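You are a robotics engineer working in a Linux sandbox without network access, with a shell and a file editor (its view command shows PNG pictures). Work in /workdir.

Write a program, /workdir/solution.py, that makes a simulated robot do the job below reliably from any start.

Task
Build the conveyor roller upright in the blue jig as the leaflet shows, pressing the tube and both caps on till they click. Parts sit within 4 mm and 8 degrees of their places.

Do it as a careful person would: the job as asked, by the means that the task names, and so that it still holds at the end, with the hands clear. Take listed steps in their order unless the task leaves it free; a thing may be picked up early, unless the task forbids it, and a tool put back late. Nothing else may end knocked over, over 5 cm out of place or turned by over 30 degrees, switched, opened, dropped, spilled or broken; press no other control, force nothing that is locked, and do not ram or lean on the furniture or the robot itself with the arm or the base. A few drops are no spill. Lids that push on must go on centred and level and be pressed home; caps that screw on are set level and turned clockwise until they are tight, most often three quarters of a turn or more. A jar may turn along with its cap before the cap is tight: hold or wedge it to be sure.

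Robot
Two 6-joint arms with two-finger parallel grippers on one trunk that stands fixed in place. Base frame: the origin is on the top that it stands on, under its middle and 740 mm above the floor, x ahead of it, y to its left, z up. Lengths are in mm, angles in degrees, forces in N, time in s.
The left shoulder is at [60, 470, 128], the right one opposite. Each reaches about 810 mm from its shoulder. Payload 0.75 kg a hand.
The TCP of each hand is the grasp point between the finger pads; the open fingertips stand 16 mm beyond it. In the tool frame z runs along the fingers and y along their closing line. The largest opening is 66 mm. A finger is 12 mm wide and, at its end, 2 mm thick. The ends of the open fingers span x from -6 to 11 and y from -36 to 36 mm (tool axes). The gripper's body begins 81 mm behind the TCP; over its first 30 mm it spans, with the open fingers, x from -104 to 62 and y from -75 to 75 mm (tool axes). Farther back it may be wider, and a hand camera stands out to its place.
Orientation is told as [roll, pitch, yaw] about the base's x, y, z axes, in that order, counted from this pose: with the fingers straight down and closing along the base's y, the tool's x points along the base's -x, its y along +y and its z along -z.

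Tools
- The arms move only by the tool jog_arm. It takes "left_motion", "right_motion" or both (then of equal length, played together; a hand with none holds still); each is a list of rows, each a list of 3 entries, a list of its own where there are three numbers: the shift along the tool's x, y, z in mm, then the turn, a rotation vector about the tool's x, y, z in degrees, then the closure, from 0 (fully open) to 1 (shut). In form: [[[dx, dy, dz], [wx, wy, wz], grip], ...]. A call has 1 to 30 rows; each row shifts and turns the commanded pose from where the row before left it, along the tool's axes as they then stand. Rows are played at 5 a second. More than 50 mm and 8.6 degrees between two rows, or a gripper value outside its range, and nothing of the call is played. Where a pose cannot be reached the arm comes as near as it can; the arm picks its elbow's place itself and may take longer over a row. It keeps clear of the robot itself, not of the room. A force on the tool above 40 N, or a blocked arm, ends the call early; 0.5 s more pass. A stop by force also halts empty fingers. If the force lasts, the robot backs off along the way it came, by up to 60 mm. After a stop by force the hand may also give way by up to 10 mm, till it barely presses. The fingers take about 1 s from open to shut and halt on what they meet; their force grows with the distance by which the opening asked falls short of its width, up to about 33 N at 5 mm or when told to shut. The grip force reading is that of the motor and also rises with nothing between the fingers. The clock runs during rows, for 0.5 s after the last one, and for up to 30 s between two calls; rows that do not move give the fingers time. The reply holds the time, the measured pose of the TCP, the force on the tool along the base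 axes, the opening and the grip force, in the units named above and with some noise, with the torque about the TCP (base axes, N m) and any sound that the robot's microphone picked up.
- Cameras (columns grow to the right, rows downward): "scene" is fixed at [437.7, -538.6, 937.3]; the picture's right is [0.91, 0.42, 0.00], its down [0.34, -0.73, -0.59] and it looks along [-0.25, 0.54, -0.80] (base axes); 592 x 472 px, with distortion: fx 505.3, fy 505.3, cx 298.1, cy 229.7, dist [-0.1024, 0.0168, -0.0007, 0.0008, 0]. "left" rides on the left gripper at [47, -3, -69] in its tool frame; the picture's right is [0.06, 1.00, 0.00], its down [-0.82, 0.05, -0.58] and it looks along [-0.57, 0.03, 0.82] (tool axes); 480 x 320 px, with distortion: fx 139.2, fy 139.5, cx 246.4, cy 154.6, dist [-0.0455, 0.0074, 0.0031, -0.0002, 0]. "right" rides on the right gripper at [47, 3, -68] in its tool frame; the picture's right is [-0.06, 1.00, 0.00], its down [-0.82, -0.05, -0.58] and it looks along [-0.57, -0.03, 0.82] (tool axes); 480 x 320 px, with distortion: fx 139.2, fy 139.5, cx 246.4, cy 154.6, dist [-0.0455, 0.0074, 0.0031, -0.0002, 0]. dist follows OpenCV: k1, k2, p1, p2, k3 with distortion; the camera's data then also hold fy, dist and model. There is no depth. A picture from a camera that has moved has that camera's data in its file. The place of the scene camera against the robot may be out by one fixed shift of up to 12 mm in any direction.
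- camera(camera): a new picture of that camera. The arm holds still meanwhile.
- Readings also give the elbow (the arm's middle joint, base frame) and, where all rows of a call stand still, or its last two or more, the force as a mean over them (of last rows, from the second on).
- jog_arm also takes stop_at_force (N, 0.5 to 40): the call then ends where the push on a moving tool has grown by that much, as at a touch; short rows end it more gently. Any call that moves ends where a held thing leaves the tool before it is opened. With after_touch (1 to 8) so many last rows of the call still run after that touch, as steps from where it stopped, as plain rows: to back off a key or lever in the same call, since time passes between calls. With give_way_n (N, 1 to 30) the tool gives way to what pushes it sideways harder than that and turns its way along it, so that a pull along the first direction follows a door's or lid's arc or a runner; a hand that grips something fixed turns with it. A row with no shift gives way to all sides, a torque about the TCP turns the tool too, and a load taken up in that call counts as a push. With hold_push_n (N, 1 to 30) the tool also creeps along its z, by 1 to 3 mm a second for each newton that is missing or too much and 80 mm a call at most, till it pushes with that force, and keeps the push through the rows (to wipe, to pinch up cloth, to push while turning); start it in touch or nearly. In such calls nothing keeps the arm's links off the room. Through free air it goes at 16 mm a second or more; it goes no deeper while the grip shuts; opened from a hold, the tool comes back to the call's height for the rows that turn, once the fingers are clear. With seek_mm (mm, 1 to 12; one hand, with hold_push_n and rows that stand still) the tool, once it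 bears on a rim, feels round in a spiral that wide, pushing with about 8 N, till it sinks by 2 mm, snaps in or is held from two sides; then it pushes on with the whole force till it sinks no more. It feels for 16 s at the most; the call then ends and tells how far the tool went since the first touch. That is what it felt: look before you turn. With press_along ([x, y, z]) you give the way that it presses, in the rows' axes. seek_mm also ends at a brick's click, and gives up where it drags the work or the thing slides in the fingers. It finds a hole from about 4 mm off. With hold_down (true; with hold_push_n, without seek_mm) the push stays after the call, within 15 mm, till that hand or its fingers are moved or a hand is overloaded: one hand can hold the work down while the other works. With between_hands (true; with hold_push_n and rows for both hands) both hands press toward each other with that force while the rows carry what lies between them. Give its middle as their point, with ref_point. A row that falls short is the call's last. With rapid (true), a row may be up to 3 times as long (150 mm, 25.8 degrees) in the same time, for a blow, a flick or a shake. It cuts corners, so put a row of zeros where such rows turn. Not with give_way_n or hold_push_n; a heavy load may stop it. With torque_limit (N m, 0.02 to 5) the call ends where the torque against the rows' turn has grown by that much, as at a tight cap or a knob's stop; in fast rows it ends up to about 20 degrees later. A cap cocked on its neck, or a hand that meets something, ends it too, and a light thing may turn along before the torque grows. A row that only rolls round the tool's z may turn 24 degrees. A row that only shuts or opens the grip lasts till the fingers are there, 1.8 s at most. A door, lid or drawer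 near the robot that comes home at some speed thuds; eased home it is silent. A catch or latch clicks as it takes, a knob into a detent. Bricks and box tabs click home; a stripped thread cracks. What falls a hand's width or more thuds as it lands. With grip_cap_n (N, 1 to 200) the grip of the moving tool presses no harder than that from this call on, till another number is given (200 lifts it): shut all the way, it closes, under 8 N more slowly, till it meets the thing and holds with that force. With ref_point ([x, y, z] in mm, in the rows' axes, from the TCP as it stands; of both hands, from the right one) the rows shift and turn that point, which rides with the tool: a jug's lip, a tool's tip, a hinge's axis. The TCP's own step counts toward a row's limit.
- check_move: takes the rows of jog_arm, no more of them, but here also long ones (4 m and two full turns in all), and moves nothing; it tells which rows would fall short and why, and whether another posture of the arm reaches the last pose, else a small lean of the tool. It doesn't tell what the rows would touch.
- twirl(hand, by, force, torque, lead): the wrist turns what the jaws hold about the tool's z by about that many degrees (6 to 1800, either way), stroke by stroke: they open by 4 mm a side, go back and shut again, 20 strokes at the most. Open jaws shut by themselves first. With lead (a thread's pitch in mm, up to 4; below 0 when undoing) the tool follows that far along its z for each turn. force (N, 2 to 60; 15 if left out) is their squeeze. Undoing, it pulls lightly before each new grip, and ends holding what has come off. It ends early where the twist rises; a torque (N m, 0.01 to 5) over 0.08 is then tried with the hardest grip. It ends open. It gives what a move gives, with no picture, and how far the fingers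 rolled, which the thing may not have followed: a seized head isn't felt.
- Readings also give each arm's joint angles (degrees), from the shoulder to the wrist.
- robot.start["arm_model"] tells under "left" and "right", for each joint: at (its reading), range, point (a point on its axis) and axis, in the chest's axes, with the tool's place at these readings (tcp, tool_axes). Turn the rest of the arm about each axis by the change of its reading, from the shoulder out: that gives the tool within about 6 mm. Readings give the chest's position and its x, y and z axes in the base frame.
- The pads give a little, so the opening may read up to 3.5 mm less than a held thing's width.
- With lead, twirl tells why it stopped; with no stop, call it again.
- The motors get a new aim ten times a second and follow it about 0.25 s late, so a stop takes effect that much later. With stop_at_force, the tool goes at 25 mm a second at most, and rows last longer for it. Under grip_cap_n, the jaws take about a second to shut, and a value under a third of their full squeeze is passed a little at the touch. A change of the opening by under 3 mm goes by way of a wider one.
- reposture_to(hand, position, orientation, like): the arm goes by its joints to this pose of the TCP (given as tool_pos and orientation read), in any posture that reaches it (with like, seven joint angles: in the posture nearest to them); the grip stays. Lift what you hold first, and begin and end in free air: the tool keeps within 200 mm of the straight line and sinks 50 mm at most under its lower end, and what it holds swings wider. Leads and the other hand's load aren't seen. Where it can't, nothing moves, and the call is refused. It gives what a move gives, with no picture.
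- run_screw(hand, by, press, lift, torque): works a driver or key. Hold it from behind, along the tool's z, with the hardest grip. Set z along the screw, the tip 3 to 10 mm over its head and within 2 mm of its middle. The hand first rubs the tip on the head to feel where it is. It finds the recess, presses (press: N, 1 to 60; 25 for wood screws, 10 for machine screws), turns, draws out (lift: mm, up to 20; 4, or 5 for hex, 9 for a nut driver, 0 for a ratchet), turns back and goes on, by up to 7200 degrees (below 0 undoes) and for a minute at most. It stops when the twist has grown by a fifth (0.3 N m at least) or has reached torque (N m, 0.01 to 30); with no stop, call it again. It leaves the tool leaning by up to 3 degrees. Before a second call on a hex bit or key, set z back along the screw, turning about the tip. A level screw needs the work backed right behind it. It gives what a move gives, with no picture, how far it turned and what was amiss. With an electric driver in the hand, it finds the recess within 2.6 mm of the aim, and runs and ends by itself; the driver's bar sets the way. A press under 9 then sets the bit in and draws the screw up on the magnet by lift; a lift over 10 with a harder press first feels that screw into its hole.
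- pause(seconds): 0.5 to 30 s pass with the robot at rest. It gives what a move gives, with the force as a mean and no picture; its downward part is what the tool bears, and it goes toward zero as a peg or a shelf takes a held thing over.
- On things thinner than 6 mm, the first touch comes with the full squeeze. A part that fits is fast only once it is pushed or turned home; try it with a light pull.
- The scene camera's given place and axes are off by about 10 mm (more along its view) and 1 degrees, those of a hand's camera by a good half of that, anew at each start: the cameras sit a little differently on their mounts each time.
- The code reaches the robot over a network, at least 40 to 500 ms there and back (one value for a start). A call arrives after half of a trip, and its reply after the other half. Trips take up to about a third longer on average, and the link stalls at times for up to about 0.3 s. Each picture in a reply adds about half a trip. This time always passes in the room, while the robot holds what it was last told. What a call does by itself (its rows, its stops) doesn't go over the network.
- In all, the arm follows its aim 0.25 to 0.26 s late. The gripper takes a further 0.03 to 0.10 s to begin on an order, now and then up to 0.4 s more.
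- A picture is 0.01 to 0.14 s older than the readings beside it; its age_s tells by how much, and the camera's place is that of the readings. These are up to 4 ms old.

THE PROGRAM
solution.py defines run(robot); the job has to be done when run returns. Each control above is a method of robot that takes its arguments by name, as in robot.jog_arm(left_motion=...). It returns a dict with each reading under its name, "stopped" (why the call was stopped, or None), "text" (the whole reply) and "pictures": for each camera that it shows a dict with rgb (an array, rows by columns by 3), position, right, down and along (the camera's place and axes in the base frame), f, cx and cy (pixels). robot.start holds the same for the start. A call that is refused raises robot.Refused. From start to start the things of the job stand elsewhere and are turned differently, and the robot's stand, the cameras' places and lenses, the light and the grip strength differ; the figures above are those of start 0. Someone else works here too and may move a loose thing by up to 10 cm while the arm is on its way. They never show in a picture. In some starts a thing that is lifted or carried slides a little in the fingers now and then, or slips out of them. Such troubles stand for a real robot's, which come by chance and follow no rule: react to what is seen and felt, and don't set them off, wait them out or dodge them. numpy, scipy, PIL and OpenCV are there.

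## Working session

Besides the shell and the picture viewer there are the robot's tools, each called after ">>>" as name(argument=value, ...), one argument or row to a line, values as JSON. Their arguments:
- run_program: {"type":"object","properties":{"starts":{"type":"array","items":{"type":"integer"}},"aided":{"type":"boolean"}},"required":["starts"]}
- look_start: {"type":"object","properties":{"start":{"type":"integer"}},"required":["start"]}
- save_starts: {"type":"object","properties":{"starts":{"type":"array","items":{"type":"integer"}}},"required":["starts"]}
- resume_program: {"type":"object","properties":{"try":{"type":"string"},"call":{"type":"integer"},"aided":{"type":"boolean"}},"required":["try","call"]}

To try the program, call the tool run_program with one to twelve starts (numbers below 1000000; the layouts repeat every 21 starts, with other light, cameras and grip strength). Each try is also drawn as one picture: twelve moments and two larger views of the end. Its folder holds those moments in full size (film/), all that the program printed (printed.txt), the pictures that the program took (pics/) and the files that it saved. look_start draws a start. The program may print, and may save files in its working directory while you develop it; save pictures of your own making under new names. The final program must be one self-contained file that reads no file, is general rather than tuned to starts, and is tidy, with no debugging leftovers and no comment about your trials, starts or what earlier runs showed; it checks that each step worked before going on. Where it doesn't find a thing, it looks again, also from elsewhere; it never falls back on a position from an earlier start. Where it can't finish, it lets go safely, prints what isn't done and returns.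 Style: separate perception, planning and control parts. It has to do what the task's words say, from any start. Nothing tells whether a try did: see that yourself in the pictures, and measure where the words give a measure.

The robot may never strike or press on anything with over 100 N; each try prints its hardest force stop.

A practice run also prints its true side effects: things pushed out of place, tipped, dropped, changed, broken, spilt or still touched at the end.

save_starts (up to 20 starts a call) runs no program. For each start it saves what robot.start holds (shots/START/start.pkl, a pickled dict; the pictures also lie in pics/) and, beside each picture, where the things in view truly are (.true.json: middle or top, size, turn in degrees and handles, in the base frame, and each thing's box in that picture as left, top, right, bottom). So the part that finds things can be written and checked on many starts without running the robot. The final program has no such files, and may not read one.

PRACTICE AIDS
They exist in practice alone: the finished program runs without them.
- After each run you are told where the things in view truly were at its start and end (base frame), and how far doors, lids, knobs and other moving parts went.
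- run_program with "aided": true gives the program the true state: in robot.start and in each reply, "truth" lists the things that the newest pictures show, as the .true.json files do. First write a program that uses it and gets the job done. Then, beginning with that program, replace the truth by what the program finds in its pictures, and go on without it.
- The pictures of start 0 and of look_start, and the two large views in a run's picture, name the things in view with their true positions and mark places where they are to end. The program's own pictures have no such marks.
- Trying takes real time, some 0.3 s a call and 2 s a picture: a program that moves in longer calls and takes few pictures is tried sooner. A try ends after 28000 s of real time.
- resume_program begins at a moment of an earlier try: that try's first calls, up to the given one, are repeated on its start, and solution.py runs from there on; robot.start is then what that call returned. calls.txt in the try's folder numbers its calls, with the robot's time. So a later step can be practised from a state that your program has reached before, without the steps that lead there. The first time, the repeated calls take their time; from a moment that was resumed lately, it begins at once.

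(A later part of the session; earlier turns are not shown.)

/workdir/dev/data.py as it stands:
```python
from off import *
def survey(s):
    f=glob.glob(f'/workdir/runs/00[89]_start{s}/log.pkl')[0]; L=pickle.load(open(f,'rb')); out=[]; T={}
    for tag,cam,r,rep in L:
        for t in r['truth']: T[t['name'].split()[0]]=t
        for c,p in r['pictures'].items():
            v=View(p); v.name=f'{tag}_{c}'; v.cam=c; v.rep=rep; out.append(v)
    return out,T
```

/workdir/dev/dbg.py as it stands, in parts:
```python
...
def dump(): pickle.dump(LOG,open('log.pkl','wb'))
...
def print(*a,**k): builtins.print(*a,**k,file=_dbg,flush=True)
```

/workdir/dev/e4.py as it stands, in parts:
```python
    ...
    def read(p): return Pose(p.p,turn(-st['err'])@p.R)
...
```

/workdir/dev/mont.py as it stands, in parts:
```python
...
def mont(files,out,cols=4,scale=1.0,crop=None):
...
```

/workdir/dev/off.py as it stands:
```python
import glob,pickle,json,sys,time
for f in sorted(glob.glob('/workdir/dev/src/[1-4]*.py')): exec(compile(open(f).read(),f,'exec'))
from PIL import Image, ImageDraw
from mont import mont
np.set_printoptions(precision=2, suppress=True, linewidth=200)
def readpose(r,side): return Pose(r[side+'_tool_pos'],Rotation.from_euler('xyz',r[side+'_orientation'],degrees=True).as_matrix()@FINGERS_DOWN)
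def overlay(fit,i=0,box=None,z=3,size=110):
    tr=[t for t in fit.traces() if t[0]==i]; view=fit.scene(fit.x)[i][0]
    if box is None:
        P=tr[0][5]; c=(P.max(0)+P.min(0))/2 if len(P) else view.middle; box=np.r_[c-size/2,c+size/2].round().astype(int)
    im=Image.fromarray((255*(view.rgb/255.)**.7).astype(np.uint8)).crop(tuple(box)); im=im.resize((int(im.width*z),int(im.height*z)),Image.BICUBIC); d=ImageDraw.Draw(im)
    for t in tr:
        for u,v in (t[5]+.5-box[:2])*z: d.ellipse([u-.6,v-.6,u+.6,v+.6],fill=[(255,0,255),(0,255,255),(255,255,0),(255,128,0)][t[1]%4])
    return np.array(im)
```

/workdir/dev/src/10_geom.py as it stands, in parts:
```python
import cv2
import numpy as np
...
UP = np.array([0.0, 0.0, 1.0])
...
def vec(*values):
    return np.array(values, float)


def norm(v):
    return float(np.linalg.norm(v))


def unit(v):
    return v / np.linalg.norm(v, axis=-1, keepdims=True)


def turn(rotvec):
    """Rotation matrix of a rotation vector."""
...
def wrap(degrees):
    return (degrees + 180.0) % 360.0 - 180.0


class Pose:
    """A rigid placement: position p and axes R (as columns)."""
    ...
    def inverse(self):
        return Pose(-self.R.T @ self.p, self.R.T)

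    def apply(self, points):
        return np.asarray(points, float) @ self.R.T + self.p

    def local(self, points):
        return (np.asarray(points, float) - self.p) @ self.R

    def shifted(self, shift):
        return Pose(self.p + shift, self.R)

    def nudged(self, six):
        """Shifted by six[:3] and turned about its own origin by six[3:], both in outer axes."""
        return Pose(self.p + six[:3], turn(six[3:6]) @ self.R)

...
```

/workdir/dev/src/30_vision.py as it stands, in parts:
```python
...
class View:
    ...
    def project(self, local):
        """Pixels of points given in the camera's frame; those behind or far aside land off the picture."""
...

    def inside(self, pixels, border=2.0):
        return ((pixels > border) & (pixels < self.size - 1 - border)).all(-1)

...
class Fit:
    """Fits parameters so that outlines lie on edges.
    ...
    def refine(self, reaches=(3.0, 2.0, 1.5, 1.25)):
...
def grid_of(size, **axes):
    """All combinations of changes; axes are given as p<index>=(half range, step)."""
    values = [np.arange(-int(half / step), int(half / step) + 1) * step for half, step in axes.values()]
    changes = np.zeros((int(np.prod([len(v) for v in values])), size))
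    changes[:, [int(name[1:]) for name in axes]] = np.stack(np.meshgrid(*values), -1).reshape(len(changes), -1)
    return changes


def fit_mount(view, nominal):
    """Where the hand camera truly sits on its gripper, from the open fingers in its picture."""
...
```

View /tmp/m.png

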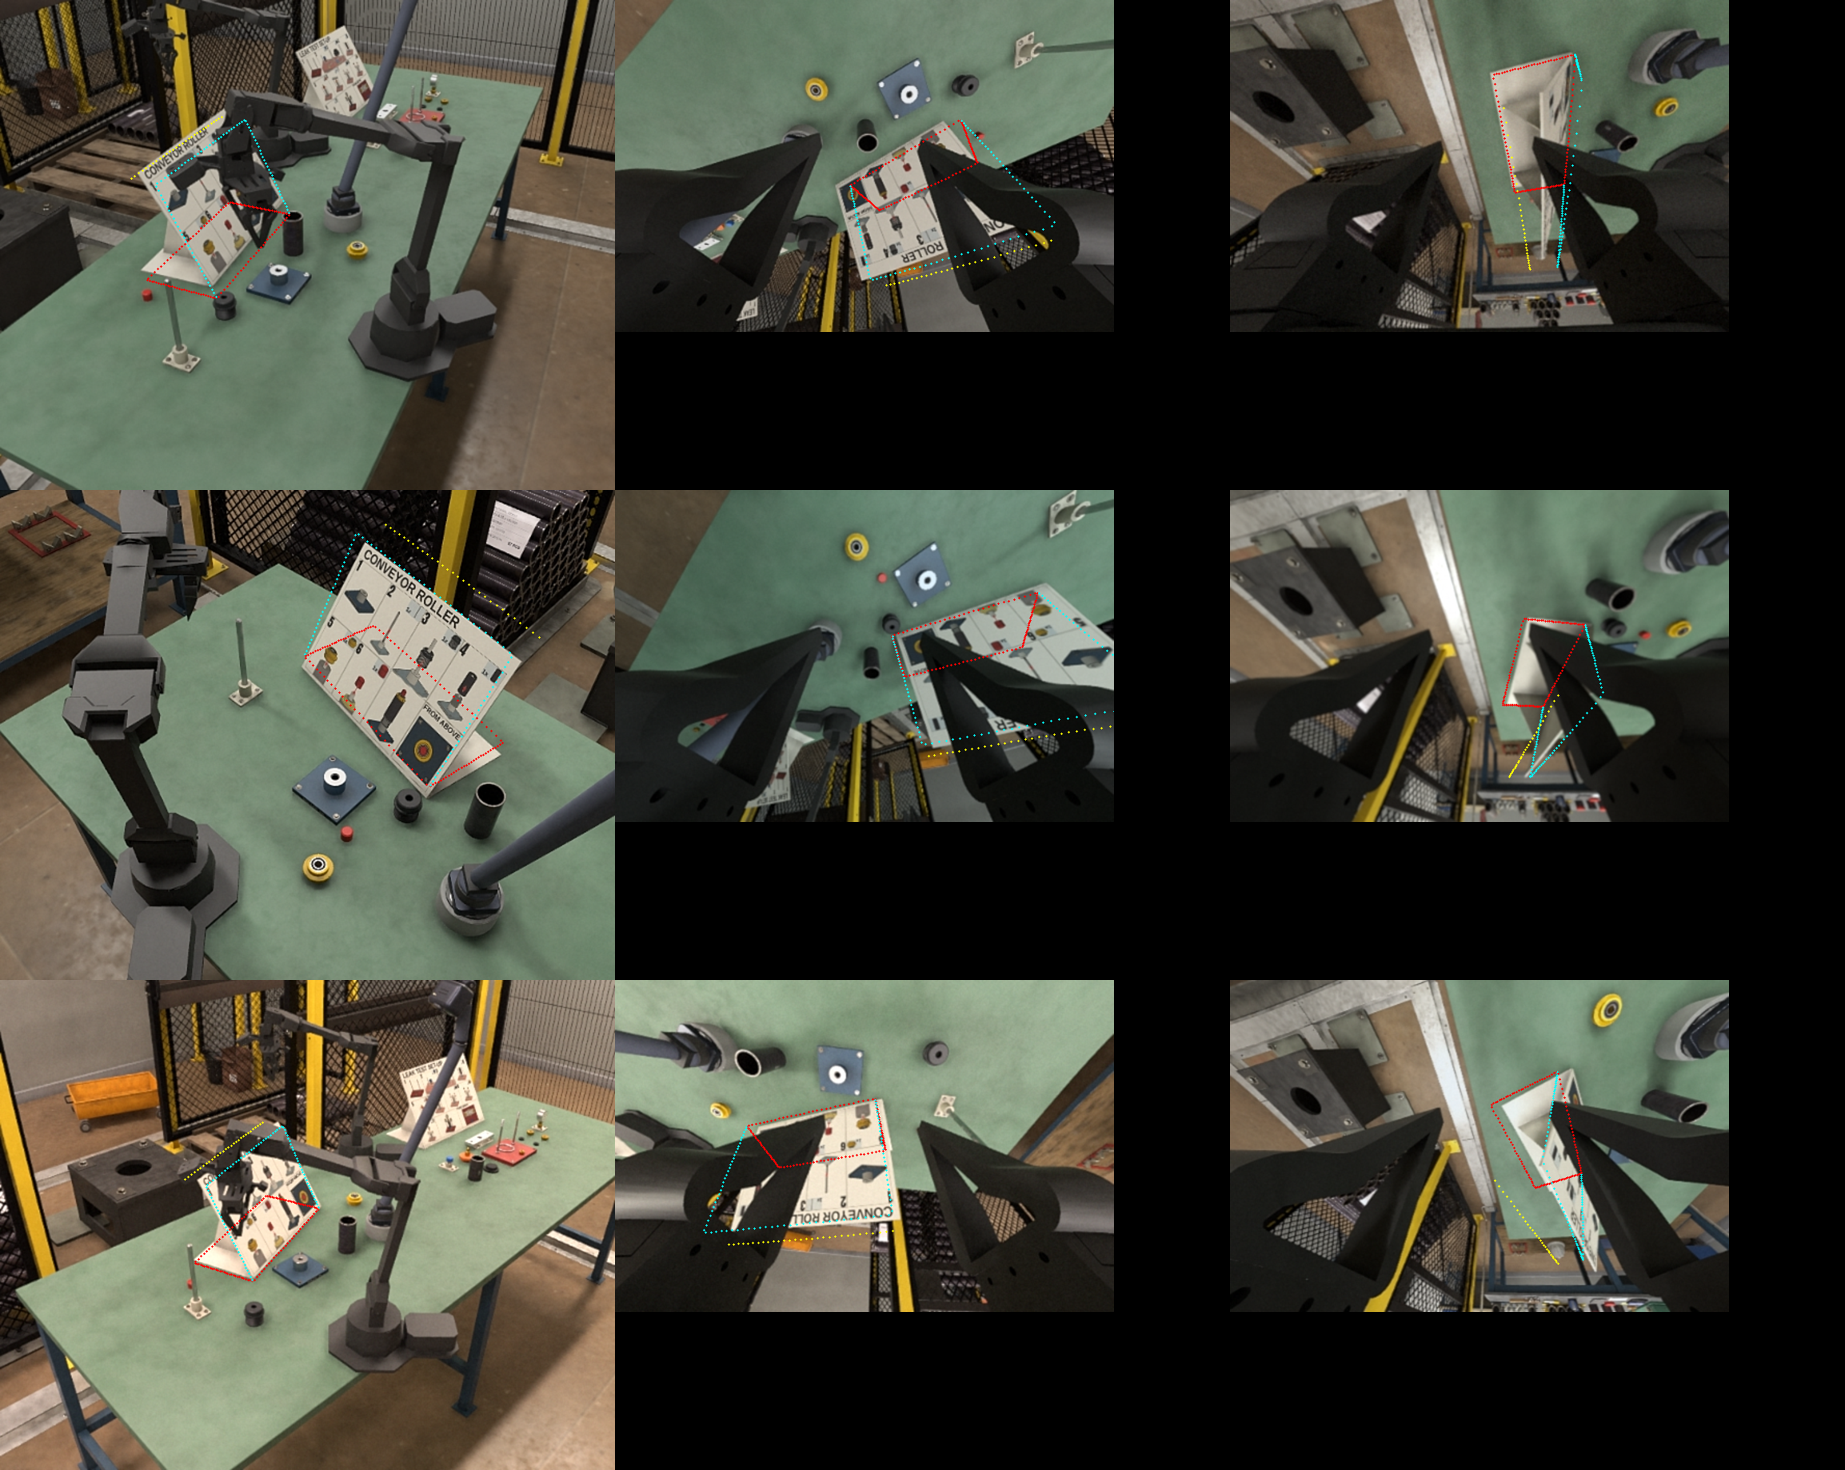

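```bash
cd /workdir/dev; cp -r src src_old; cat > src/20_shapes.py <<'E'


# ---------------------------------------------------------------------------------------------
# Shapes of the things, each in a frame of its own with z up from its foot
# ---------------------------------------------------------------------------------------------

SEEN, BENCH, OTHER, BLUE, YELLOW, RED, WHITE, GREY, BLACK, DARK = range(10)      # classes of colour


def circle(radius, z, count):
    """Points and tangents."""
    a = np.linspace(0, 2 * np.pi, count, endpoint=False)
    return (np.c_[radius * np.cos(a), radius * np.sin(a), np.full(count, float(z))],
            np.c_[-np.sin(a), np.cos(a), 0 * a])


def line(a, b, count):
    """Points and tangents."""
    a, b = np.asarray(a, float), np.asarray(b, float)
    return a + (b - a) * ((np.arange(count) + 0.5) / count)[:, None], np.tile(unit(b - a), (count, 1))


def joined(pieces):
    return [np.concatenate(column) for column in zip(*pieces)]


def span_inside(points, eye, normals, offsets):
    """The stretch of each sight line (0 at the point, 1 at the eye) where normals . x <= offsets."""
    excess = points @ normals.T - offsets
    slope = (eye - points) @ normals.T
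    t = -excess / np.where(abs(slope) < 1e-9, 1e-9, slope)
    return np.where(slope < 0, t, 0).max(1).clip(min=0), np.where(slope >= 0, t, 1).min(1).clip(max=1)


class Shape:
    """A stack of cylinders (radius, foot, top), on an optional plate (half width, half depth, top).

    `top` and `foot` list the rings (radius, colour inside it) that show on its two ends.
    """

    def __init__(self, cylinders, colour, top=(), foot=(), plate=None):
        self.cylinders, self.colour, self.plate = cylinders, colour, plate
        self.height = max(c[2] for c in cylinders)
        self.radius = max(c[0] for c in cylinders)
        self.ends = ((self.height, 1, top), (0, -1, foot))
        self.skin = joined(self.patches())
        self.hull = np.vstack([circle(r, z, 12)[0] for r, *levels in cylinders for z in levels]
                              + ([self.corners(0), self.corners(plate[2])] if plate else []))

    def corners(self, z):
        w, d = self.plate[:2]
        return vec([w, d, z], [-w, d, z], [-w, -d, z], [w, -d, z])

    def patches(self):
        """Sample points of the surface, with their normals (as long as their area) and colours."""
        for r, foot, top in self.cylinders:
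            levels = int(1 + (top - foot) / 25)
            for z in foot + (np.arange(levels) + 0.5) * (top - foot) / levels:
                points = circle(r, z, 8)[0]
                yield points, points * vec(1, 1, 0) * np.pi / 4 * (top - foot) / levels, np.full(8, self.colour)
        for end, way, rings in self.ends[:1 if self.plate else 2]:
            radii = sorted({0} | {c[0] for c in self.cylinders} | {ring[0] for ring in rings})
            for inner, outer in zip(radii, radii[1:]):
                z = way * max(way * z for r, *levels in self.cylinders if r >= outer for z in levels)
                colour = next((colour for r, colour in rings if r >= outer), self.colour)
                normal = way * UP * np.pi * (outer ** 2 - inner ** 2) / 6
                yield circle((inner + 2 * outer) / 3, z, 6)[0], np.tile(normal, (6, 1)), np.full(6, colour)
        if self.plate:
            corners = self.corners(self.plate[2]) * vec(0.8, 0.8, 1)
            points = np.vstack([line(a, b, 4)[0] for a, b in zip(corners, np.roll(corners, 1, 0))])
            area = 4 * self.plate[0] * self.plate[1] - np.pi * self.radius ** 2
            yield points, np.tile(UP * area / 16, (16, 1)), np.full(16, self.colour)

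    def outline(self, eye):
        """Points and tangents of the edges that may show from the eye."""
        pieces = [circle(r, z, int(16 + 1.2 * r)) for z, way, rings in self.ends for r, _ in rings if way * (eye[2] - z) > 0]
        for r, foot, top in self.cylinders:
            for z, way in ((top, 1), (foot, -1)):
                points, tangents = circle(r, z, int(16 + 1.2 * r))
                shows = (points[:, :2] @ eye[:2] > r * r) | (way * (eye[2] - z) > 0)
                pieces.append((points[shows], tangents[shows]))
            reach = np.hypot(eye[0], eye[1])
            if reach > 1.05 * r and top - foot > 6:
                for side in (-1, 1):
                    a = np.arctan2(eye[1], eye[0]) + side * np.arccos(r / reach)
                    x, y = r * np.cos(a), r * np.sin(a)
                    pieces.append(line([x, y, foot], [x, y, top], int(2 + (top - foot) / 5)))
        if self.plate:
            corners = self.corners(0)
            for a, b in zip(corners, np.roll(corners, 1, 0)):
                middle = (a + b) / 2
                z = 0 if (eye - middle) @ middle > 0 else self.plate[2]
                pieces.append(line(a + z * UP, b + z * UP, int(4 + norm(a - b) / 7)))
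        return joined(pieces)

    def hides(self, points, eye, grow=-0.15):
        """Which of the points this shape, grown by that much, hides from the eye."""
        hidden = np.zeros(len(points), bool)
        way = (eye - points)[:, :2]
        for r, foot, top in self.cylinders:
            t0, t1 = span_inside(points, eye, vec([0, 0, 1], [0, 0, -1]), vec(top, -foot) + grow)
            t = np.clip(-(points[:, :2] * way).sum(1) / ((way * way).sum(1) + 1e-9), t0, t1)
            hidden |= (t0 < t1) & (np.linalg.norm(points[:, :2] + t[:, None] * way, axis=1) < r + grow)
        if self.plate:
            t0, t1 = span_inside(points, eye, np.r_[np.eye(3), -np.eye(3)], np.r_[self.plate, self.plate[:2], 0] + grow)
            hidden |= t0 < t1
        return hidden

    def distance(self, points):
        """How far the points lie outside the shape (negative inside)."""
        aside, z = np.hypot(points[..., 0], points[..., 1]), points[..., 2]
        gaps = [np.stack([aside - r, abs(z - (foot + top) / 2) - (top - foot) / 2], -1) for r, foot, top in self.cylinders]
        gaps = [outside(gap) for gap in gaps]
        if self.plate:
            gaps.append(outside(abs(points) - self.plate))
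        return np.min(gaps, 0)


def outside(gaps):
    """Signed distance from a box, given the gaps along its axes."""
    return np.linalg.norm(gaps.clip(min=0), axis=-1) + gaps.max(-1).clip(max=0)


class Leaflet:
    """The leaflet on its stand: a face that leans back along y."""

    HALF_WIDTH, FOOT, TOP, BACK = 210.0, vec(0, -96, 0), vec(0, 50, 264), 96.0
    NORMAL = np.cross(vec(1, 0, 0), unit(TOP - FOOT))

    def on_face(self, across, upward):
        """Points of the face's plane; the face spans -1 to 1 across and 0 to 1 upward."""
        across, upward = (a.ravel()[:, None] for a in np.meshgrid(across, upward))
        return self.FOOT + upward * (self.TOP - self.FOOT) + across * vec(self.HALF_WIDTH, 0, 0)

    def outline(self, eye):
        corners = self.on_face([-1, 1], [0, 1])[[0, 1, 3, 2]]
        return joined([line(a, b, 24) for a, b in zip(corners, np.roll(corners, 1, 0))])

    def hides(self, points, eye, grow=-0.15):
        normals = np.vstack([self.NORMAL, -self.NORMAL, np.eye(3)[[0, 2]], -np.eye(3)[[0, 2]]])
        plane = self.NORMAL @ self.FOOT
        t0, t1 = span_inside(points, eye, normals, vec(plane, 4 - plane, self.HALF_WIDTH, self.TOP[2], self.HALF_WIDTH, 0) + grow)
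        return t0 < t1

    def distance(self, points):
        across = np.maximum.reduce([(points - self.FOOT) @ self.NORMAL, points[..., 2] - self.TOP[2],
                                    points[..., 1] - self.BACK, self.FOOT[1] - points[..., 1]])
        return outside(np.stack([across, abs(points[..., 0]) - self.HALF_WIDTH], -1))


class Fingers:
    """The two finger ends at a given opening, in the tool frame."""

    def __init__(self, opening):
        self.half = opening / 2

    def outline(self, eye):
        near, far = vec(9.06, self.half + 0.58, 16.23), vec(-0.75, self.half + 0.09, 15.15)
        corners = [near + 30 * vec(0.196, 0.453, -1), near, far, far + 50 * vec(-0.36, 0.098, -1)]
        pieces = []
        for mirror in (vec(1, 1, 1), vec(1, -1, 1)):
            for a, b, count in zip(corners, corners[1:], (14, 5, 14)):
                a, b = (a + 0.07 * (b - a)) * mirror, (b - 0.07 * (b - a)) * mirror
                pieces.append(line(a, b, count))
        return joined(pieces)

    def hides(self, points, eye, grow=-5.0):
        hidden = np.zeros(len(points), bool)
        for s in (-1, 1):
            normals = vec([0, 0, 1], [0, 0, -1], [0, -s, -0.098], [0, s, 0.55], [-1, 0, 0.36], [1, 0, 0.2])
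            offsets = vec(16, 70, -self.half - 1.6, self.half + 10.3, 6.2, 12.3) + grow
            t0, t1 = span_inside(points, eye, normals, offsets)
            hidden |= t0 < t1
        return hidden


MAX_OPENING = 66.0
FINGERTIP = 16.0         # beyond the TCP
PAD_X = 2.5              # middle of the pads, along the tool's x

LEAFLET = Leaflet()
JIG = Shape([(20, 12, 42)], BLUE, top=[(8.2, OTHER), (20, OTHER)], plate=(55, 55, 12))
HOLDER = Shape([(11.7, 5, 32)], WHITE, plate=(20, 30, 5))
SPINDLE = Shape([(3.5, 0, 2.5), (6, 2.5, 192.5), (3.5, 192.5, 195)], OTHER)
PULLEY = Shape([(22.8, 0, 28), (25, 28, 32), (21.6, 32, 44), (19.6, 44, 46)], DARK,
               top=[(6.8, DARK), (19.6, GREY)], foot=[(6.8, DARK), (22.8, GREY)])
TUBE = Shape([(25, 0, 100)], DARK, top=[(21.9, BLACK)], foot=[(21.9, BLACK)])
BEARING_CAP = Shape([(21.3, 0, 12), (25, 12, 17), (18, 17, 27.7)], YELLOW,
                    top=[(6.3, OTHER), (8.6, OTHER), (11.7, OTHER), (13.6, OTHER)], foot=[(6.3, OTHER)])
SPINDLE_CAP = Shape([(10.5, 0, 20)], RED, foot=[(6.2, OTHER)])
E
python3 - <<'E'
import re
p='/workdir/dev/src/20_shapes.py'; s=open(p).read()
s=s.replace("""        pieces = [circle(r, z, int(16 + 1.2 * r)) for z, way, rings in self.ends for r, _ in rings if way * (eye[2] - z) > 0]
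""","""        radii = [c[0] for c in self.cylinders]
        pieces = [circle(r, z, int(16 + 1.2 * r)) for z, way, rings in self.ends for r, _ in rings
                  if way * (eye[2] - z) > 0 and r not in radii]
""")
open(p,'w').write(s)
E
cat > src/35_spot.py <<'E'


# ---------------------------------------------------------------------------------------------
# Perception: spotting things on the bench by their colour and silhouette
# ---------------------------------------------------------------------------------------------

WORK_AREA = vec([-130, -440], [700, 600])
AROUND = np.array([[np.cos(a), np.sin(a)] for a in np.radians(np.arange(0, 360, 30))])


def ramp(x, zero, one):
    return np.clip((x - zero) / (one - zero), 0, 1)


def colour_classes(rgb, seen):
    """How well each pixel fits each class; colours are judged against the green of the bench."""
    logs = cv2.GaussianBlur(np.log(rgb.astype(np.float32) + 6), (0, 0), 0.5)

    def tones(values):
        return values[..., 0] - values[..., 1], values[..., 2] - values[..., 1], values.mean(-1)

    red, blue, light = tones(logs)
    green = (red + blue < -0.18) & (red < -0.02) & (light > 3.9)
    red, blue, light = tones(logs - (np.median(logs[green], 0) if green.sum() > 200 else vec(4.83, 5.0, 4.83)))
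    neutral = ramp(red, 0.07, 0.12) * ramp(red, 0.38, 0.28) * ramp(blue - red, 0.18, 0.1) * ramp(blue - red, -0.3, -0.2)
    classes = np.zeros((DARK + 1,) + light.shape, np.float32)
    classes[SEEN] = 1
    classes[BENCH] = ramp(red, 0.13, 0.08) * ramp(abs(blue), 0.19, 0.13) * ramp(light, -1.0, -0.65)
    classes[OTHER] = 1 - classes[BENCH]
    classes[BLUE] = ramp(blue - red, 0.1, 0.2) * ramp(blue, 0.14, 0.22)
    classes[YELLOW] = ramp(red, 0.05, 0.15) * ramp(blue, -0.12, -0.3)
    classes[RED] = ramp(red, 0.4, 0.6) * ramp(blue, -0.3, -0.15)
    classes[WHITE] = neutral * ramp(light, -0.3, 0.0) * ramp(blue - red, 0.0, -0.05)
    classes[GREY] = neutral * ramp(light, 0.2, 0.0) * ramp(light, -1.2, -0.9)
    classes[BLACK] = ramp(light, -0.65, -0.95)
    classes[DARK] = np.maximum(neutral * ramp(light, 0.2, 0.0), ramp(light, -0.4, -0.7) * ramp(red, 0.6, 0.4))
    return np.pad(classes * seen, ((0, 0), (1, 1), (1, 1)))


class Colours:
    """A picture's colour classes, leaving out what the given bodies (shape, pose) hide."""

    def __init__(self, view, hiders=()):
        self.view = view
        columns, rows = np.meshgrid(np.arange(1.5, view.size[0], 4), np.arange(1.5, view.size[1], 4))
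        rays = view.rays(np.stack([columns, rows], -1).reshape(-1, 2)) @ view.camera.R.T
        points = view.camera.p + rays * (view.camera.p[2] / np.maximum(-rays[:, 2:], 0.2))
        seen = np.ones(len(points), bool)
        for shape, pose in hiders:
            seen &= ~shape.hides(pose.local(points), pose.local(view.camera.p), 3.0)
        seen = cv2.resize(seen.reshape(rows.shape).astype(np.float32), view.rgb.shape[1::-1])
        self.classes = colour_classes(view.rgb, seen)

    def pixels(self, points):
        return self.view.project(self.view.camera.local(points))

    def at(self, pixels, colour):
        index = np.clip(pixels + 1.5, 0, self.view.size + 1).astype(int)
        return self.classes[colour, index[..., 1], index[..., 0]]

    def likeness(self, shape, attitude, places):
        """From 0 to 1: how much the picture looks as if the shape lay in that attitude at each of the places."""
        points, normals, colours = shape.skin
        pixels = self.pixels(places[:, None] + attitude.apply(points))
        area = (unit(self.view.camera.p - places - attitude.p) @ attitude.R @ normals.T).clip(min=0)
        seen = (area * self.at(pixels, SEEN)).sum(1) + 1e-6
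        within = (area * self.at(pixels, colours)).sum(1) / seen

        hull = self.pixels(places[:, None] + attitude.apply(shape.hull))
        corners = np.take_along_axis(hull, (hull @ AROUND.T).argmax(1)[..., None], 1)
        sides = np.roll(corners, -1, 1) - corners
        length = np.linalg.norm(sides, axis=-1) + 1e-6
        margin = 1.2 + 0.025 * np.ptp(corners, axis=1).min(1)[:, None, None]
        rim = corners + margin * sides[..., ::-1] * vec(1, -1) / length[..., None]
        rim = np.stack([rim + share * sides for share in (0.2, 0.5, 0.8)])
        free = (length * self.at(rim, BENCH)).sum((0, 2))
        foreign = (length * (self.at(rim, OTHER) - self.at(rim, shape.colour))).sum((0, 2))
        around = (free + 0.5 * np.minimum(foreign, free)) / ((length * self.at(rim, SEEN)).sum((0, 2)) + 1e-6)
        return within * around * ramp(seen / area.sum(1), 0.5, 0.9)

    def spot(self, shape, attitudes, allowed, most=2):
        """The likeliest sightings of the shape among the places that `allowed` passes, best first."""
        step = max(shape.radius / 2.5, 4.0)
        places = np.stack(np.meshgrid(*(np.arange(a, b, step) for a, b in WORK_AREA.T), [0.0]), -1).reshape(-1, 3)
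        probes = self.pixels(places[:, None] + circle(0.8 * shape.radius, shape.radius / 2, 5)[0])
        places = places[self.at(probes, shape.colour).max(1) > 0.5]
        places = places[allowed(places)]
        if not len(places):
            return []
        scores = np.array([self.likeness(shape, attitude, places) for attitude in attitudes])
        sightings = []
        while len(sightings) < most and scores.max() > 0.2:
            k, i = np.unravel_index(scores.argmax(), scores.shape)
            near = places[i] + grid_of(3, p0=(step, step / 4), p1=(step, step / 4))
            fine = self.likeness(shape, attitudes[k], near)
            place = near[fine > fine.max() - 0.02].mean(0)
            sight = place - self.view.camera.p
            sightings.append(Sighting(attitudes[k].shifted(place), place, fine.max(), 0.025 * (sight @ sight) / -sight[2]))
            scores[:, np.linalg.norm(places - place, axis=1) < 50] = 0
        return sightings


Sighting = namedtuple("Sighting", "pose place score error")


def standing(yaws=(0,)):
    return [Pose(R=turn(yaw * UP)) for yaw in yaws]


def fallen(shape):
    """The attitudes of a part that lies on its side or stands on its head."""
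    lying = [turn(yaw * UP) @ turn(vec(0, 90, 0)) for yaw in range(0, 360, 15)]
    return ([Pose(shape.radius * UP - R[:, 2] * shape.height / 2, R) for R in lying]
            + [Pose(shape.height * UP, turn(vec(180, 0, 0)))])


def agreed(sightings):
    """The sighting that most of the others bear out, moved to their mean place, with their summed merit."""
    best = None
    for one in sightings:
        group = [s for s in sightings if norm(s.place - one.place) < 15 + 1.5 * max(s.error, one.error)]
        merit = sum(s.score ** 3 for s in group)
        weights = [s.score ** 3 / s.error ** 2 for s in group]
        lead, place = group[int(np.argmax(weights))], np.average([s.place for s in group], 0, weights)
        if best is None or merit > best.score:
            best = Sighting(lead.pose.shifted(place - lead.place), place, merit, lead.error)
    return best


def spot_leaflet(pictures):
    """The pose of the leaflet that fits all the pictures (as Colours) best, and how well it fits."""
    face = LEAFLET.on_face(np.linspace(-0.92, 0.92, 6), np.linspace(0.06, 0.94, 4))
    rim = np.vstack([LEAFLET.on_face([-1.12, 1.12], [0.2, 0.5, 0.8]), LEAFLET.on_face([-0.7, 0, 0.7], [1.1]),
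                     LEAFLET.on_face(np.linspace(-0.9, 0.9, 5), [0]) - vec(0, 20, 0)])

    def fit(yaw, places):
        R, total = turn(yaw * UP), 0
        for picture in pictures:
            facing = ramp(unit(picture.view.camera.p - places - 130 * UP) @ (R @ LEAFLET.NORMAL), 0.1, 0.4)
            inner, outer = (picture.pixels(places[:, None] + points @ R.T) for points in (face, rim))
            total = total + facing * ((picture.at(inner, WHITE) - picture.at(inner, BENCH)).mean(1)
                                      - 0.8 * picture.at(outer, WHITE).mean(1))
        return total.max(), yaw, places[total.argmax()]

    best = max((fit(yaw, grid_of(3, p0=(640, 40), p1=(440, 40)) + vec(100, 0, 0)) for yaw in range(0, 360, 15)), key=lambda f: f[0])
    for half in (40, 16):
        places = best[2] + grid_of(3, p0=(half, half / 4), p1=(half, half / 4))
        best = max((fit(best[1] + k * half / 12, places) for k in range(-4, 5)), key=lambda f: f[0])
    return Pose(best[2], turn(best[1] * UP)), best[0]
E
sed -i 's/^import cv2$/from collections import namedtuple\n\nimport cv2/' src/10_geom.py
python3 - <<'E'
p='/workdir/dev/src/30_vision.py'; s=open(p).read()
s=s.replace('''    def inside(self''','''    def rays(self, pixels):
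        """Directions of the pixels in the camera's frame."""
        lens = vec([self.focal[0], 0, self.middle[0]], [0, self.focal[1], self.middle[1]], [0, 0, 1])
        flat = cv2.undistortPoints(pixels[:, None], lens, self.dist)[:, 0]
        return unit(np.c_[flat, np.ones(len(flat))])

    def inside(self''')
open(p,'w').write(s)
E
cat >> data.py <<'E'
def prepared(s):
    V,T=survey(s); out=[]
    for side in ('left','right'):
        vs=[v for v in V if v.cam==side]
        nominal=readpose(vs[0].rep,side).inverse()@vs[0].camera
        for v in vs: v.fingers=Fingers(66.)
        ms=[fit_mount(v,nominal) for v in vs[1:]]
        mount=max(ms,key=lambda m:m[1])[0]
        for v in vs:
            v.tool=v.camera@nominal.inverse(); v.camera=v.tool@mount; v.ms=ms
    V=[v for v in V if not v.name.startswith('start') or v.cam=='scene']
    return V,T
E
cat > t10.py <<'E'
from data import *
def allowed(p): return (np.hypot(p[:,0],p[:,1])>50)&(np.hypot(p[:,0]-60,abs(p[:,1])-470)>110)
res={}
for s in map(int,sys.argv[1:]) if sys.argv[1:] else range(21):
    V,T=prepared(s); t0=time.time()
    C=[Colours(v,[(v.fingers,v.tool)] if v.tool else []) for v in V]; t1=time.time()
    L,sc=spot_leaflet(C); t2=time.time(); tl=T.get('leaflet')
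    o=f'{s} leaf {L.p[:2].round()} {np.degrees(np.arctan2(L.R[1,0],L.R[0,0])):.0f} {sc:.1f}'+(f" e{norm(L.p[:2]-tl['centre'][:2]):.0f},{wrap(np.degrees(np.arctan2(L.R[1,0],L.R[0,0]))-tl['yaw']):.0f}" if tl else '')
    res[s]={'leaflet':L}
    for n,sh,at in (('jig',JIG,standing(range(0,90,10))),('steel',HOLDER,standing(range(0,180,30))),('black',PULLEY,standing()),('roller',TUBE,standing()),('yellow',BEARING_CAP,standing()),('red',SPINDLE_CAP,standing())):
        S=sum((c.spot(sh,at,allowed) for c in C),[]); b=agreed(S); r=agreed([x for x in S if norm(x.place-b.place)>15+1.5*max(x.error,b.error)])
        res[s][n]=b.pose
        o+=f' | {n} '+(f"e{norm(b.place[:2]-T[n]['centre'][:2]):.0f}" if n in T else f'{b.place[:2].round()} {np.degrees(np.arctan2(b.pose.R[1,0],b.pose.R[0,0])):.0f}')+f' {b.score:.1f}/{r.score if r else 0:.1f}'
    print(o,f'| {t1-t0:.1f} {t2-t1:.1f} {time.time()-t2:.1f}s')
if not sys.argv[1:]: pickle.dump({s:{n:(p.p,p.R) for n,p in r.items()} for s,r in res.items()},open('layouts.pkl','wb'))
E
python3 t10.py
```

```text
0 leaf [-248.  194.] 74 1.9 e54,-5 | jig [59. 52.] 0 2.2/0.1 | steel e13 1.1/0.4 | black e10 2.3/0.8 | roller e7 3.6/0.3 | yellow e14 1.1/0.0 | red e17 1.3/0.0 | 0.3 0.8 2.2s
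1 leaf [406. -54.] -130 2.3 e30,4 | jig [240. 192.] 40 4.4/0.2 | steel e14 2.0/1.0 | black e7 4.2/0.5 | roller e3 3.1/0.5 | yellow e9 1.2/0.0 | red e12 2.6/0.0 | 0.2 0.8 6.1s
2 leaf [424.  66.] -145 2.5 e17,3 | jig [234. 207.] 50 5.8/0.3 | steel e12 2.3/0.7 | black e7 3.7/0.4 | roller e8 3.8/0.4 | yellow e11 2.5/0.0 | red e6 1.7/0.0 | 0.2 0.5 5.2s
3 leaf [-144. -244.] 132 2.2 e31,-1 | jig [124. -23.] 50 5.5/0.2 | steel e9 2.6/0.8 | black e8 3.9/0.8 | roller e14 3.0/0.3 | yellow e10 2.4/0.0 | red e13 2.6/0.0 | 0.2 0.8 2.8s
4 leaf [480. -10.] -122 2.1 e11,14 | jig [213. 193.] 50 5.0/0.1 | steel e38 1.9/0.7 | black e25 3.0/0.5 | roller e17 3.5/0.5 | yellow e15 1.4/0.1 | red e23 1.8/0.0 | 0.2 0.8 5.4s
5 leaf [346. -26.] -126 2.2 e25,3 | jig [247. 211.] 40 4.5/0.1 | steel e9 3.0/0.8 | black e21 2.5/1.0 | roller e11 4.5/0.2 | yellow e22 3.4/0.0 | red e11 1.9/0.0 | 0.2 0.8 5.1s
6 leaf [456.   8.] -132 2.5 e48,5 | jig [214. 193.] 40 4.4/0.2 | steel e36 3.5/0.6 | black e24 3.5/1.0 | roller e18 3.8/0.2 | yellow e19 2.9/0.2 | red e33 2.2/0.0 | 0.2 0.6 4.8s
7 leaf [426.  70.] -134 2.1 e39,-1 | jig [238. 275.] 40 5.3/0.2 | steel e5 2.5/0.7 | black e1 4.3/0.4 | roller e6 2.7/0.7 | yellow e13 1.8/0.1 | red e1 2.1/0.0 | 0.2 0.6 5.0s
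8 leaf [-298.   36.] 128 1.7 e116,32 | jig [121. -29.] 0 5.6/0.7 | steel e12 1.0/0.4 | black e16 3.4/1.3 | roller e9 4.8/0.1 | yellow e22 2.2/0.2 | red e20 1.5/0.3 | 0.2 0.6 1.9s
9 leaf [ 344. -152.] -146 1.5 e92,-16 | jig [207. 187.] 40 4.3/0.2 | steel e46 3.0/1.0 | black e38 4.7/1.2 | roller e28 4.4/0.3 | yellow e25 2.2/0.1 | red e49 2.0/0.1 | 0.2 0.6 4.8s
10 leaf [-210.  116.] 85 1.8 e19,-1 | jig [91. 48.] 80 2.5/0.1 | steel e16 2.3/0.2 | black e13 3.7/0.4 | roller e14 3.2/0.2 | yellow e9 1.3/0.0 | red e12 2.4/0.0 | 0.2 0.6 1.6s
11 leaf [-216.  -10.] 90 1.4 e10,0 | jig [126. -11.] 0 3.8/0.1 | steel e15 1.0/0.4 | black e4 2.5/1.1 | roller e7 4.2/0.4 | yellow e9 1.8/0.0 | red e10 1.6/0.0 | 0.2 0.5 1.6s
12 leaf [586. 166.] -153 1.8 e80,-19 | jig [218. 257.] 50 5.0/0.3 | steel e23 3.2/0.9 | black e51 2.8/0.7 | roller e22 2.0/0.6 | yellow e32 2.3/0.1 | red e26 2.2/0.0 | 0.2 0.8 5.8s
13 leaf [-296.   76.] 106 1.5 e112,22 | jig [142.  18.] 0 3.8/0.6 | steel e38 1.9/0.4 | black e35 2.9/1.6 | roller e12 4.1/0.4 | yellow e7 2.4/0.0 | red e32 1.3/0.0 | 0.2 0.5 2.5s
14 leaf [-252.  -28.] 73 1.4 e47,-14 | jig [93. 34.] 10 1.4/0.2 | steel e22 2.6/0.4 | black e8 3.6/0.7 | roller e13 1.7/0.4 | yellow e14 2.0/0.0 | red e15 1.5/0.0 | 0.2 0.8 2.2s
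15 leaf [490.  76.] -114 1.9 e35,17 | jig [228. 182.] 50 4.9/0.1 | steel e23 3.7/1.3 | black e20 4.1/1.2 | roller e24 4.6/0.3 | yellow e24 2.6/0.2 | red e27 1.4/0.0 | 0.2 0.6 5.0s
16 leaf [358.  24.] -116 1.9 e11,-1 | jig [244. 220.] 50 5.3/0.1 | steel e22 2.8/0.9 | black e17 4.0/0.7 | roller e11 3.8/0.2 | yellow e15 3.0/0.1 | red e37 0.9/0.0 | 0.2 0.7 7.2s
17 leaf [-140. -120.] 76 1.4 e71,-8 | jig [141.  36.] 0 4.6/0.8 | steel e35 2.2/0.4 | black e30 2.8/1.0 | roller e8 4.2/0.5 | yellow e19 2.0/0.0 | red e27 2.0/0.4 | 0.2 0.7 2.7s
18 leaf [524.  52.] -121 2.4 e12,4 | jig [252. 204.] 50 5.7/0.2 | steel e19 2.6/0.3 | black e18 4.2/0.9 | roller e19 3.3/0.5 | yellow e24 2.1/0.0 | red e22 2.1/0.0 | 0.3 0.9 6.5s
19 leaf [480. -20.] -127 2.8 e8,5 | jig [229. 214.] 50 4.7/0.2 | steel e15 3.8/0.6 | black e19 2.9/1.0 | roller e12 3.9/0.4 | yellow e22 1.5/0.0 | red e11 2.2/0.0 | 0.3 0.9 5.4s
20 leaf [518. -12.] -136 2.1 e28,-2 | jig [250. 200.] 50 5.6/0.1 | steel e16 3.2/0.8 | black e15 2.7/0.6 | roller e19 3.9/0.2 | yellow e15 2.3/0.0 | red e22 1.4/0.0 | 0.2 0.6 4.2s
```

```bash
cd /workdir/dev; cat > t11.py <<'E'
from data import *
from scipy.optimize import least_squares
def allowed(p): return (np.hypot(p[:,0],p[:,1])>50)&(np.hypot(p[:,0]-60,abs(p[:,1])-470)>110)
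KINDS=(('jig',JIG,standing(range(0,90,10))),('steel',HOLDER,standing(range(0,180,30))),('black',PULLEY,standing()),('roller',TUBE,standing()),('yellow',BEARING_CAP,standing()),('red',SPINDLE_CAP,standing()))
def adjust(V,groups):
    cams=['left','right','scene']; n=len(V)
    def camera(x,i):
        v=V[i]; c=cams.index(v.cam); own=x[18+3*i:21+3*i]; sh=x[6*c:6*c+6]
        if v.tool is None: return v.camera.nudged(sh)
        return v.tool@Pose(sh[:3],turn(sh[3:]+own))@v.tool.inverse()@v.camera
    spread=np.r_[[4,4,3,3,3,3]*2,[10,10,10,.7,.7,.7],[.3]*(3*n)]
    obs=[(k,i,unit(V[i].camera.local(s.place+h*UP)),s.score) for k,(h,g) in enumerate(groups) for i,s in g]
    p0=np.concatenate([np.mean([s.place[:2] for i,s in g],0) for h,g in groups])
    def res(x):
        C=[camera(x,i) for i in range(n)]; P=x[len(spread):].reshape(-1,2)
        r=np.array([(unit(C[i].local(np.r_[P[k],groups[k][0]]))-ray)*sc/0.006 for k,i,ray,sc in obs])
        r=r/np.sqrt(np.sqrt(1+(r*r).sum(1,keepdims=True)/4))
        return np.r_[r.ravel(),x[:len(spread)]/spread]
    x=least_squares(res,np.r_[0*spread,p0],max_nfev=15).x
    return [camera(x,i) for i in range(n)],x[len(spread):].reshape(-1,2),x[:18].reshape(3,6)
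res={}
for s in map(int,sys.argv[1:]) if sys.argv[1:] else range(21):
    V,T=prepared(s); V=V[1:]; t0=time.time()
    C=[Colours(v,[(v.fingers,v.tool)] if v.tool else []) for v in V]
    groups=[]; att=[]
    for n,sh,at in KINDS:
        S=[(i,x) for i,c in enumerate(C) for x in c.spot(sh,at,allowed)]; b=agreed([x._replace(error=2*x.error) for i,x in S]); att.append(b.pose.R)
        groups.append((sh.height/2 if not sh.plate else sh.plate[2],[(i,x) for i,x in S if x.score>.45 and norm(x.place-b.place)<25+3*x.error]))
    t1=time.time(); cams,P,x=adjust(V,groups); t2=time.time()
    for v,c in zip(V,cams): v.camera=c
    L,sc=spot_leaflet(C); tl=T.get('leaflet'); yaw=lambda L:np.degrees(np.arctan2(L.R[1,0],L.R[0,0]))
    e=lambda L:f" e{norm(L.p[:2]-tl['centre'][:2]):.0f},{wrap(yaw(L)-tl['yaw']):.0f}" if tl else ''
    o=f'{s} leaf {sc:.1f}'+e(L)
    def scene(x): return [(v,v.camera,[(LEAFLET,L.nudged(np.r_[x[:2],0,0,0,x[2]]))]+([(v.fingers,v.tool)] if v.tool else []),1) for v in V if unit(v.camera.p-L.p-130*UP)@L.R@LEAFLET.NORMAL>.2]
    f=Fit(scene,[20,20,5]).refine((8,6,4,3)); o+=e(L.nudged(np.r_[f.x[:2],0,0,0,f.x[2]]))
    res[s]={'leaflet':L}
    for (n,_,_),p,g,R in zip(KINDS,P,groups,att):
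        res[s][n]=Pose([*p,0],R)
        o+=f' | {n} '+(f"e{norm(p-T[n]['centre'][:2]):.0f}" if n in T else f'{p.round()}')+f' n{len(g[1])}'
    print(o,x[0,3:].round(1),x[1,3:].round(1),f'| {t1-t0:.1f} {t2-t1:.1f}s')
if not sys.argv[1:]: pickle.dump({s:{n:(p.p,p.R) for n,p in r.items()} for s,r in res.items()},open('layouts.pkl','wb'))
E
python3 t11.py
```

```text
0 leaf 1.3 e11,1 e7,-1 | jig [77. 40.] n5 | steel e5 n3 | black e3 n5 | roller e2 n6 | yellow e4 n4 | red e4 n5 [-1.9  0.2 -6.1] [ 0.8 -0.7 -3.5] | 2.4 0.4s
1 leaf 1.9 e18,1 e4,-1 | jig [231. 200.] n7 | steel e5 n4 | black e7 n6 | roller e7 n7 | yellow e5 n4 | red e5 n5 [ 0.6  1.8 -0.9] [ 1.1 -0.6 -3.8] | 4.5 0.3s
2 leaf 1.8 e54,-1 e52,-0 | jig [235. 204.] n8 | steel e2 n6 | black e4 n5 | roller e4 n7 | yellow e3 n5 | red e3 n5 [ 0.3 -0.1  3.2] [ 2.  -0.8  1.2] | 5.8 0.4s
3 leaf 1.7 e11,0 e1,-1 | jig [132. -25.] n8 | steel e4 n5 | black e2 n5 | roller e4 n7 | yellow e2 n6 | red e2 n5 [ 0.6 -2.   1.3] [ 0.7 -0.5  3.3] | 2.0 0.4s
4 leaf 1.8 e32,11 e32,9 | jig [236. 202.] n6 | steel e10 n4 | black e1 n6 | roller e2 n6 | yellow e2 n4 | red e1 n4 [-4.6 -0.7  1.8] [2.  1.  1.9] | 4.6 0.3s
5 leaf 2.0 e10,1 e8,1 | jig [244. 204.] n6 | steel e6 n5 | black e4 n5 | roller e6 n7 | yellow e8 n5 | red e6 n4 [ 1.6 -1.1 -0.4] [-3.2 -1.2  0.7] | 4.4 0.4s
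6 leaf 2.0 e6,-0 e7,1 | jig [235. 200.] n7 | steel e5 n5 | black e4 n5 | roller e2 n8 | yellow e3 n5 | red e7 n5 [-3.3 -1.6 -2.4] [-0.8 -2.4 -0.2] | 4.4 0.3s
7 leaf 2.1 e14,1 e3,0 | jig [237. 273.] n7 | steel e2 n7 | black e2 n5 | roller e2 n7 | yellow e3 n5 | red e1 n5 [ 0.7  0.1 -1.4] [-1.4 -2.   3.8] | 5.1 0.5s
8 leaf 1.5 e16,1 e5,-0 | jig [127.  -7.] n8 | steel e17 n3 | black e5 n4 | roller e7 n7 | yellow e7 n5 | red e6 n3 [-3.5 -2.   3.5] [-1.5 -4.2  0.2] | 2.4 0.4s
9 leaf 1.9 e16,2 e6,1 | jig [232. 203.] n6 | steel e5 n4 | black e3 n5 | roller e3 n8 | yellow e2 n5 | red e4 n5 [-4.6  0.  -2.6] [-0.7 -2.5 -0.2] | 5.2 0.4s
10 leaf 0.9 e92,-2 e93,-3 | jig [78. 42.] n7 | steel e0 n4 | black e2 n5 | roller e3 n5 | yellow e3 n4 | red e1 n5 [ 1.7 -1.7  5.1] [-0.8  2.   0.5] | 2.1 0.3s
11 leaf 1.1 e8,0 e10,1 | jig [121.  -9.] n4 | steel e13 n2 | black e4 n4 | roller e3 n6 | yellow e6 n4 | red e3 n4 [-1.2  2.   1.2] [-0.1  1.2 -0.5] | 2.2 0.3s
12 leaf 1.6 e91,-1 e104,-2 | jig [235. 279.] n6 | steel e11 n4 | black e12 n3 | roller e4 n4 | yellow e5 n4 | red e6 n5 [-4.2  2.2  0.9] [ 1.7 -2.5  1.5] | 5.1 0.4s
13 leaf 1.5 e14,0 e4,1 | jig [130.  42.] n8 | steel e6 n3 | black e7 n3 | roller e6 n7 | yellow e4 n5 | red e7 n3 [-1.6  0.8  1.8] [-6.4 -2.2  0.3] | 2.7 0.3s
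14 leaf 1.2 e14,1 e5,-1 | jig [83. 38.] n4 | steel e7 n4 | black e2 n4 | roller e3 n3 | yellow e4 n4 | red e2 n4 [1. 2. 2.] [-0.9 -0.2  2.4] | 2.2 0.3s
15 leaf 2.0 e15,2 e6,-0 | jig [232. 203.] n6 | steel e8 n6 | black e6 n5 | roller e4 n8 | yellow e6 n5 | red e5 n4 [-2.4  2.9 -0.4] [-0.4 -1.3  1.8] | 5.2 0.4s
16 leaf 2.2 e16,1 e4,-0 | jig [234. 202.] n7 | steel e5 n6 | black e3 n5 | roller e5 n7 | yellow e7 n5 | red e7 n2 [ 2.7 -0.3  2.6] [2.1 1.7 3.5] | 6.2 0.5s
17 leaf 1.5 e9,1 e3,1 | jig [127.  38.] n7 | steel e6 n5 | black e3 n3 | roller e2 n7 | yellow e1 n5 | red e1 n5 [2.3 0.2 1.6] [-4.6  0.7  3.8] | 2.7 0.4s
18 leaf 2.0 e22,5 e11,2 | jig [234. 203.] n7 | steel e7 n5 | black e6 n7 | roller e4 n6 | yellow e3 n5 | red e3 n4 [1.8 2.1 2.4] [-3.9  0.8 -0.7] | 4.9 0.4s
19 leaf 2.2 e11,8 e20,4 | jig [238. 203.] n8 | steel e8 n6 | black e4 n3 | roller e0 n6 | yellow e3 n4 | red e2 n5 [-1.  -2.6  1.9] [2.1 1.8 1. ] | 4.7 0.4s
20 leaf 1.7 e13,1 e3,-1 | jig [235. 201.] n6 | steel e5 n6 | black e3 n5 | roller e3 n8 | yellow e3 n5 | red e4 n3 [1.5 2.5 0.3] [-2.7 -2.1 -0.5] | 4.0 0.4s
```

```bash
cd /workdir/dev; cat > /tmp/a.py <<'E'
import sys; sys.path.insert(0,'/workdir/dev')
from data import *
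ims=[]
pal={BENCH:(0,110,0),BLUE:(0,80,255),YELLOW:(255,220,0),RED:(255,0,0),WHITE:(255,255,255),DARK:(130,60,130)}
for s,names in ((2,('parked_scene','40_left')),(10,('parked_scene','80_left')),(12,('parked_scene','40_left')),(4,('parked_scene','40_left'))):
    V,T=prepared(s)
    for v in V:
        if v.name not in names: continue
        c=Colours(v,[(v.fingers,v.tool)] if v.tool else []).classes[:,1:-1,1:-1]
        im=sum(c[k][...,None]*np.array(col) for k,col in pal.items()).clip(0,255).astype(np.uint8)
        ims+=[v.rgb,im]
mont(ims,'/tmp/m.png',4,0.8)
E
python3 /tmp/a.py
```

```text
(no output)
```

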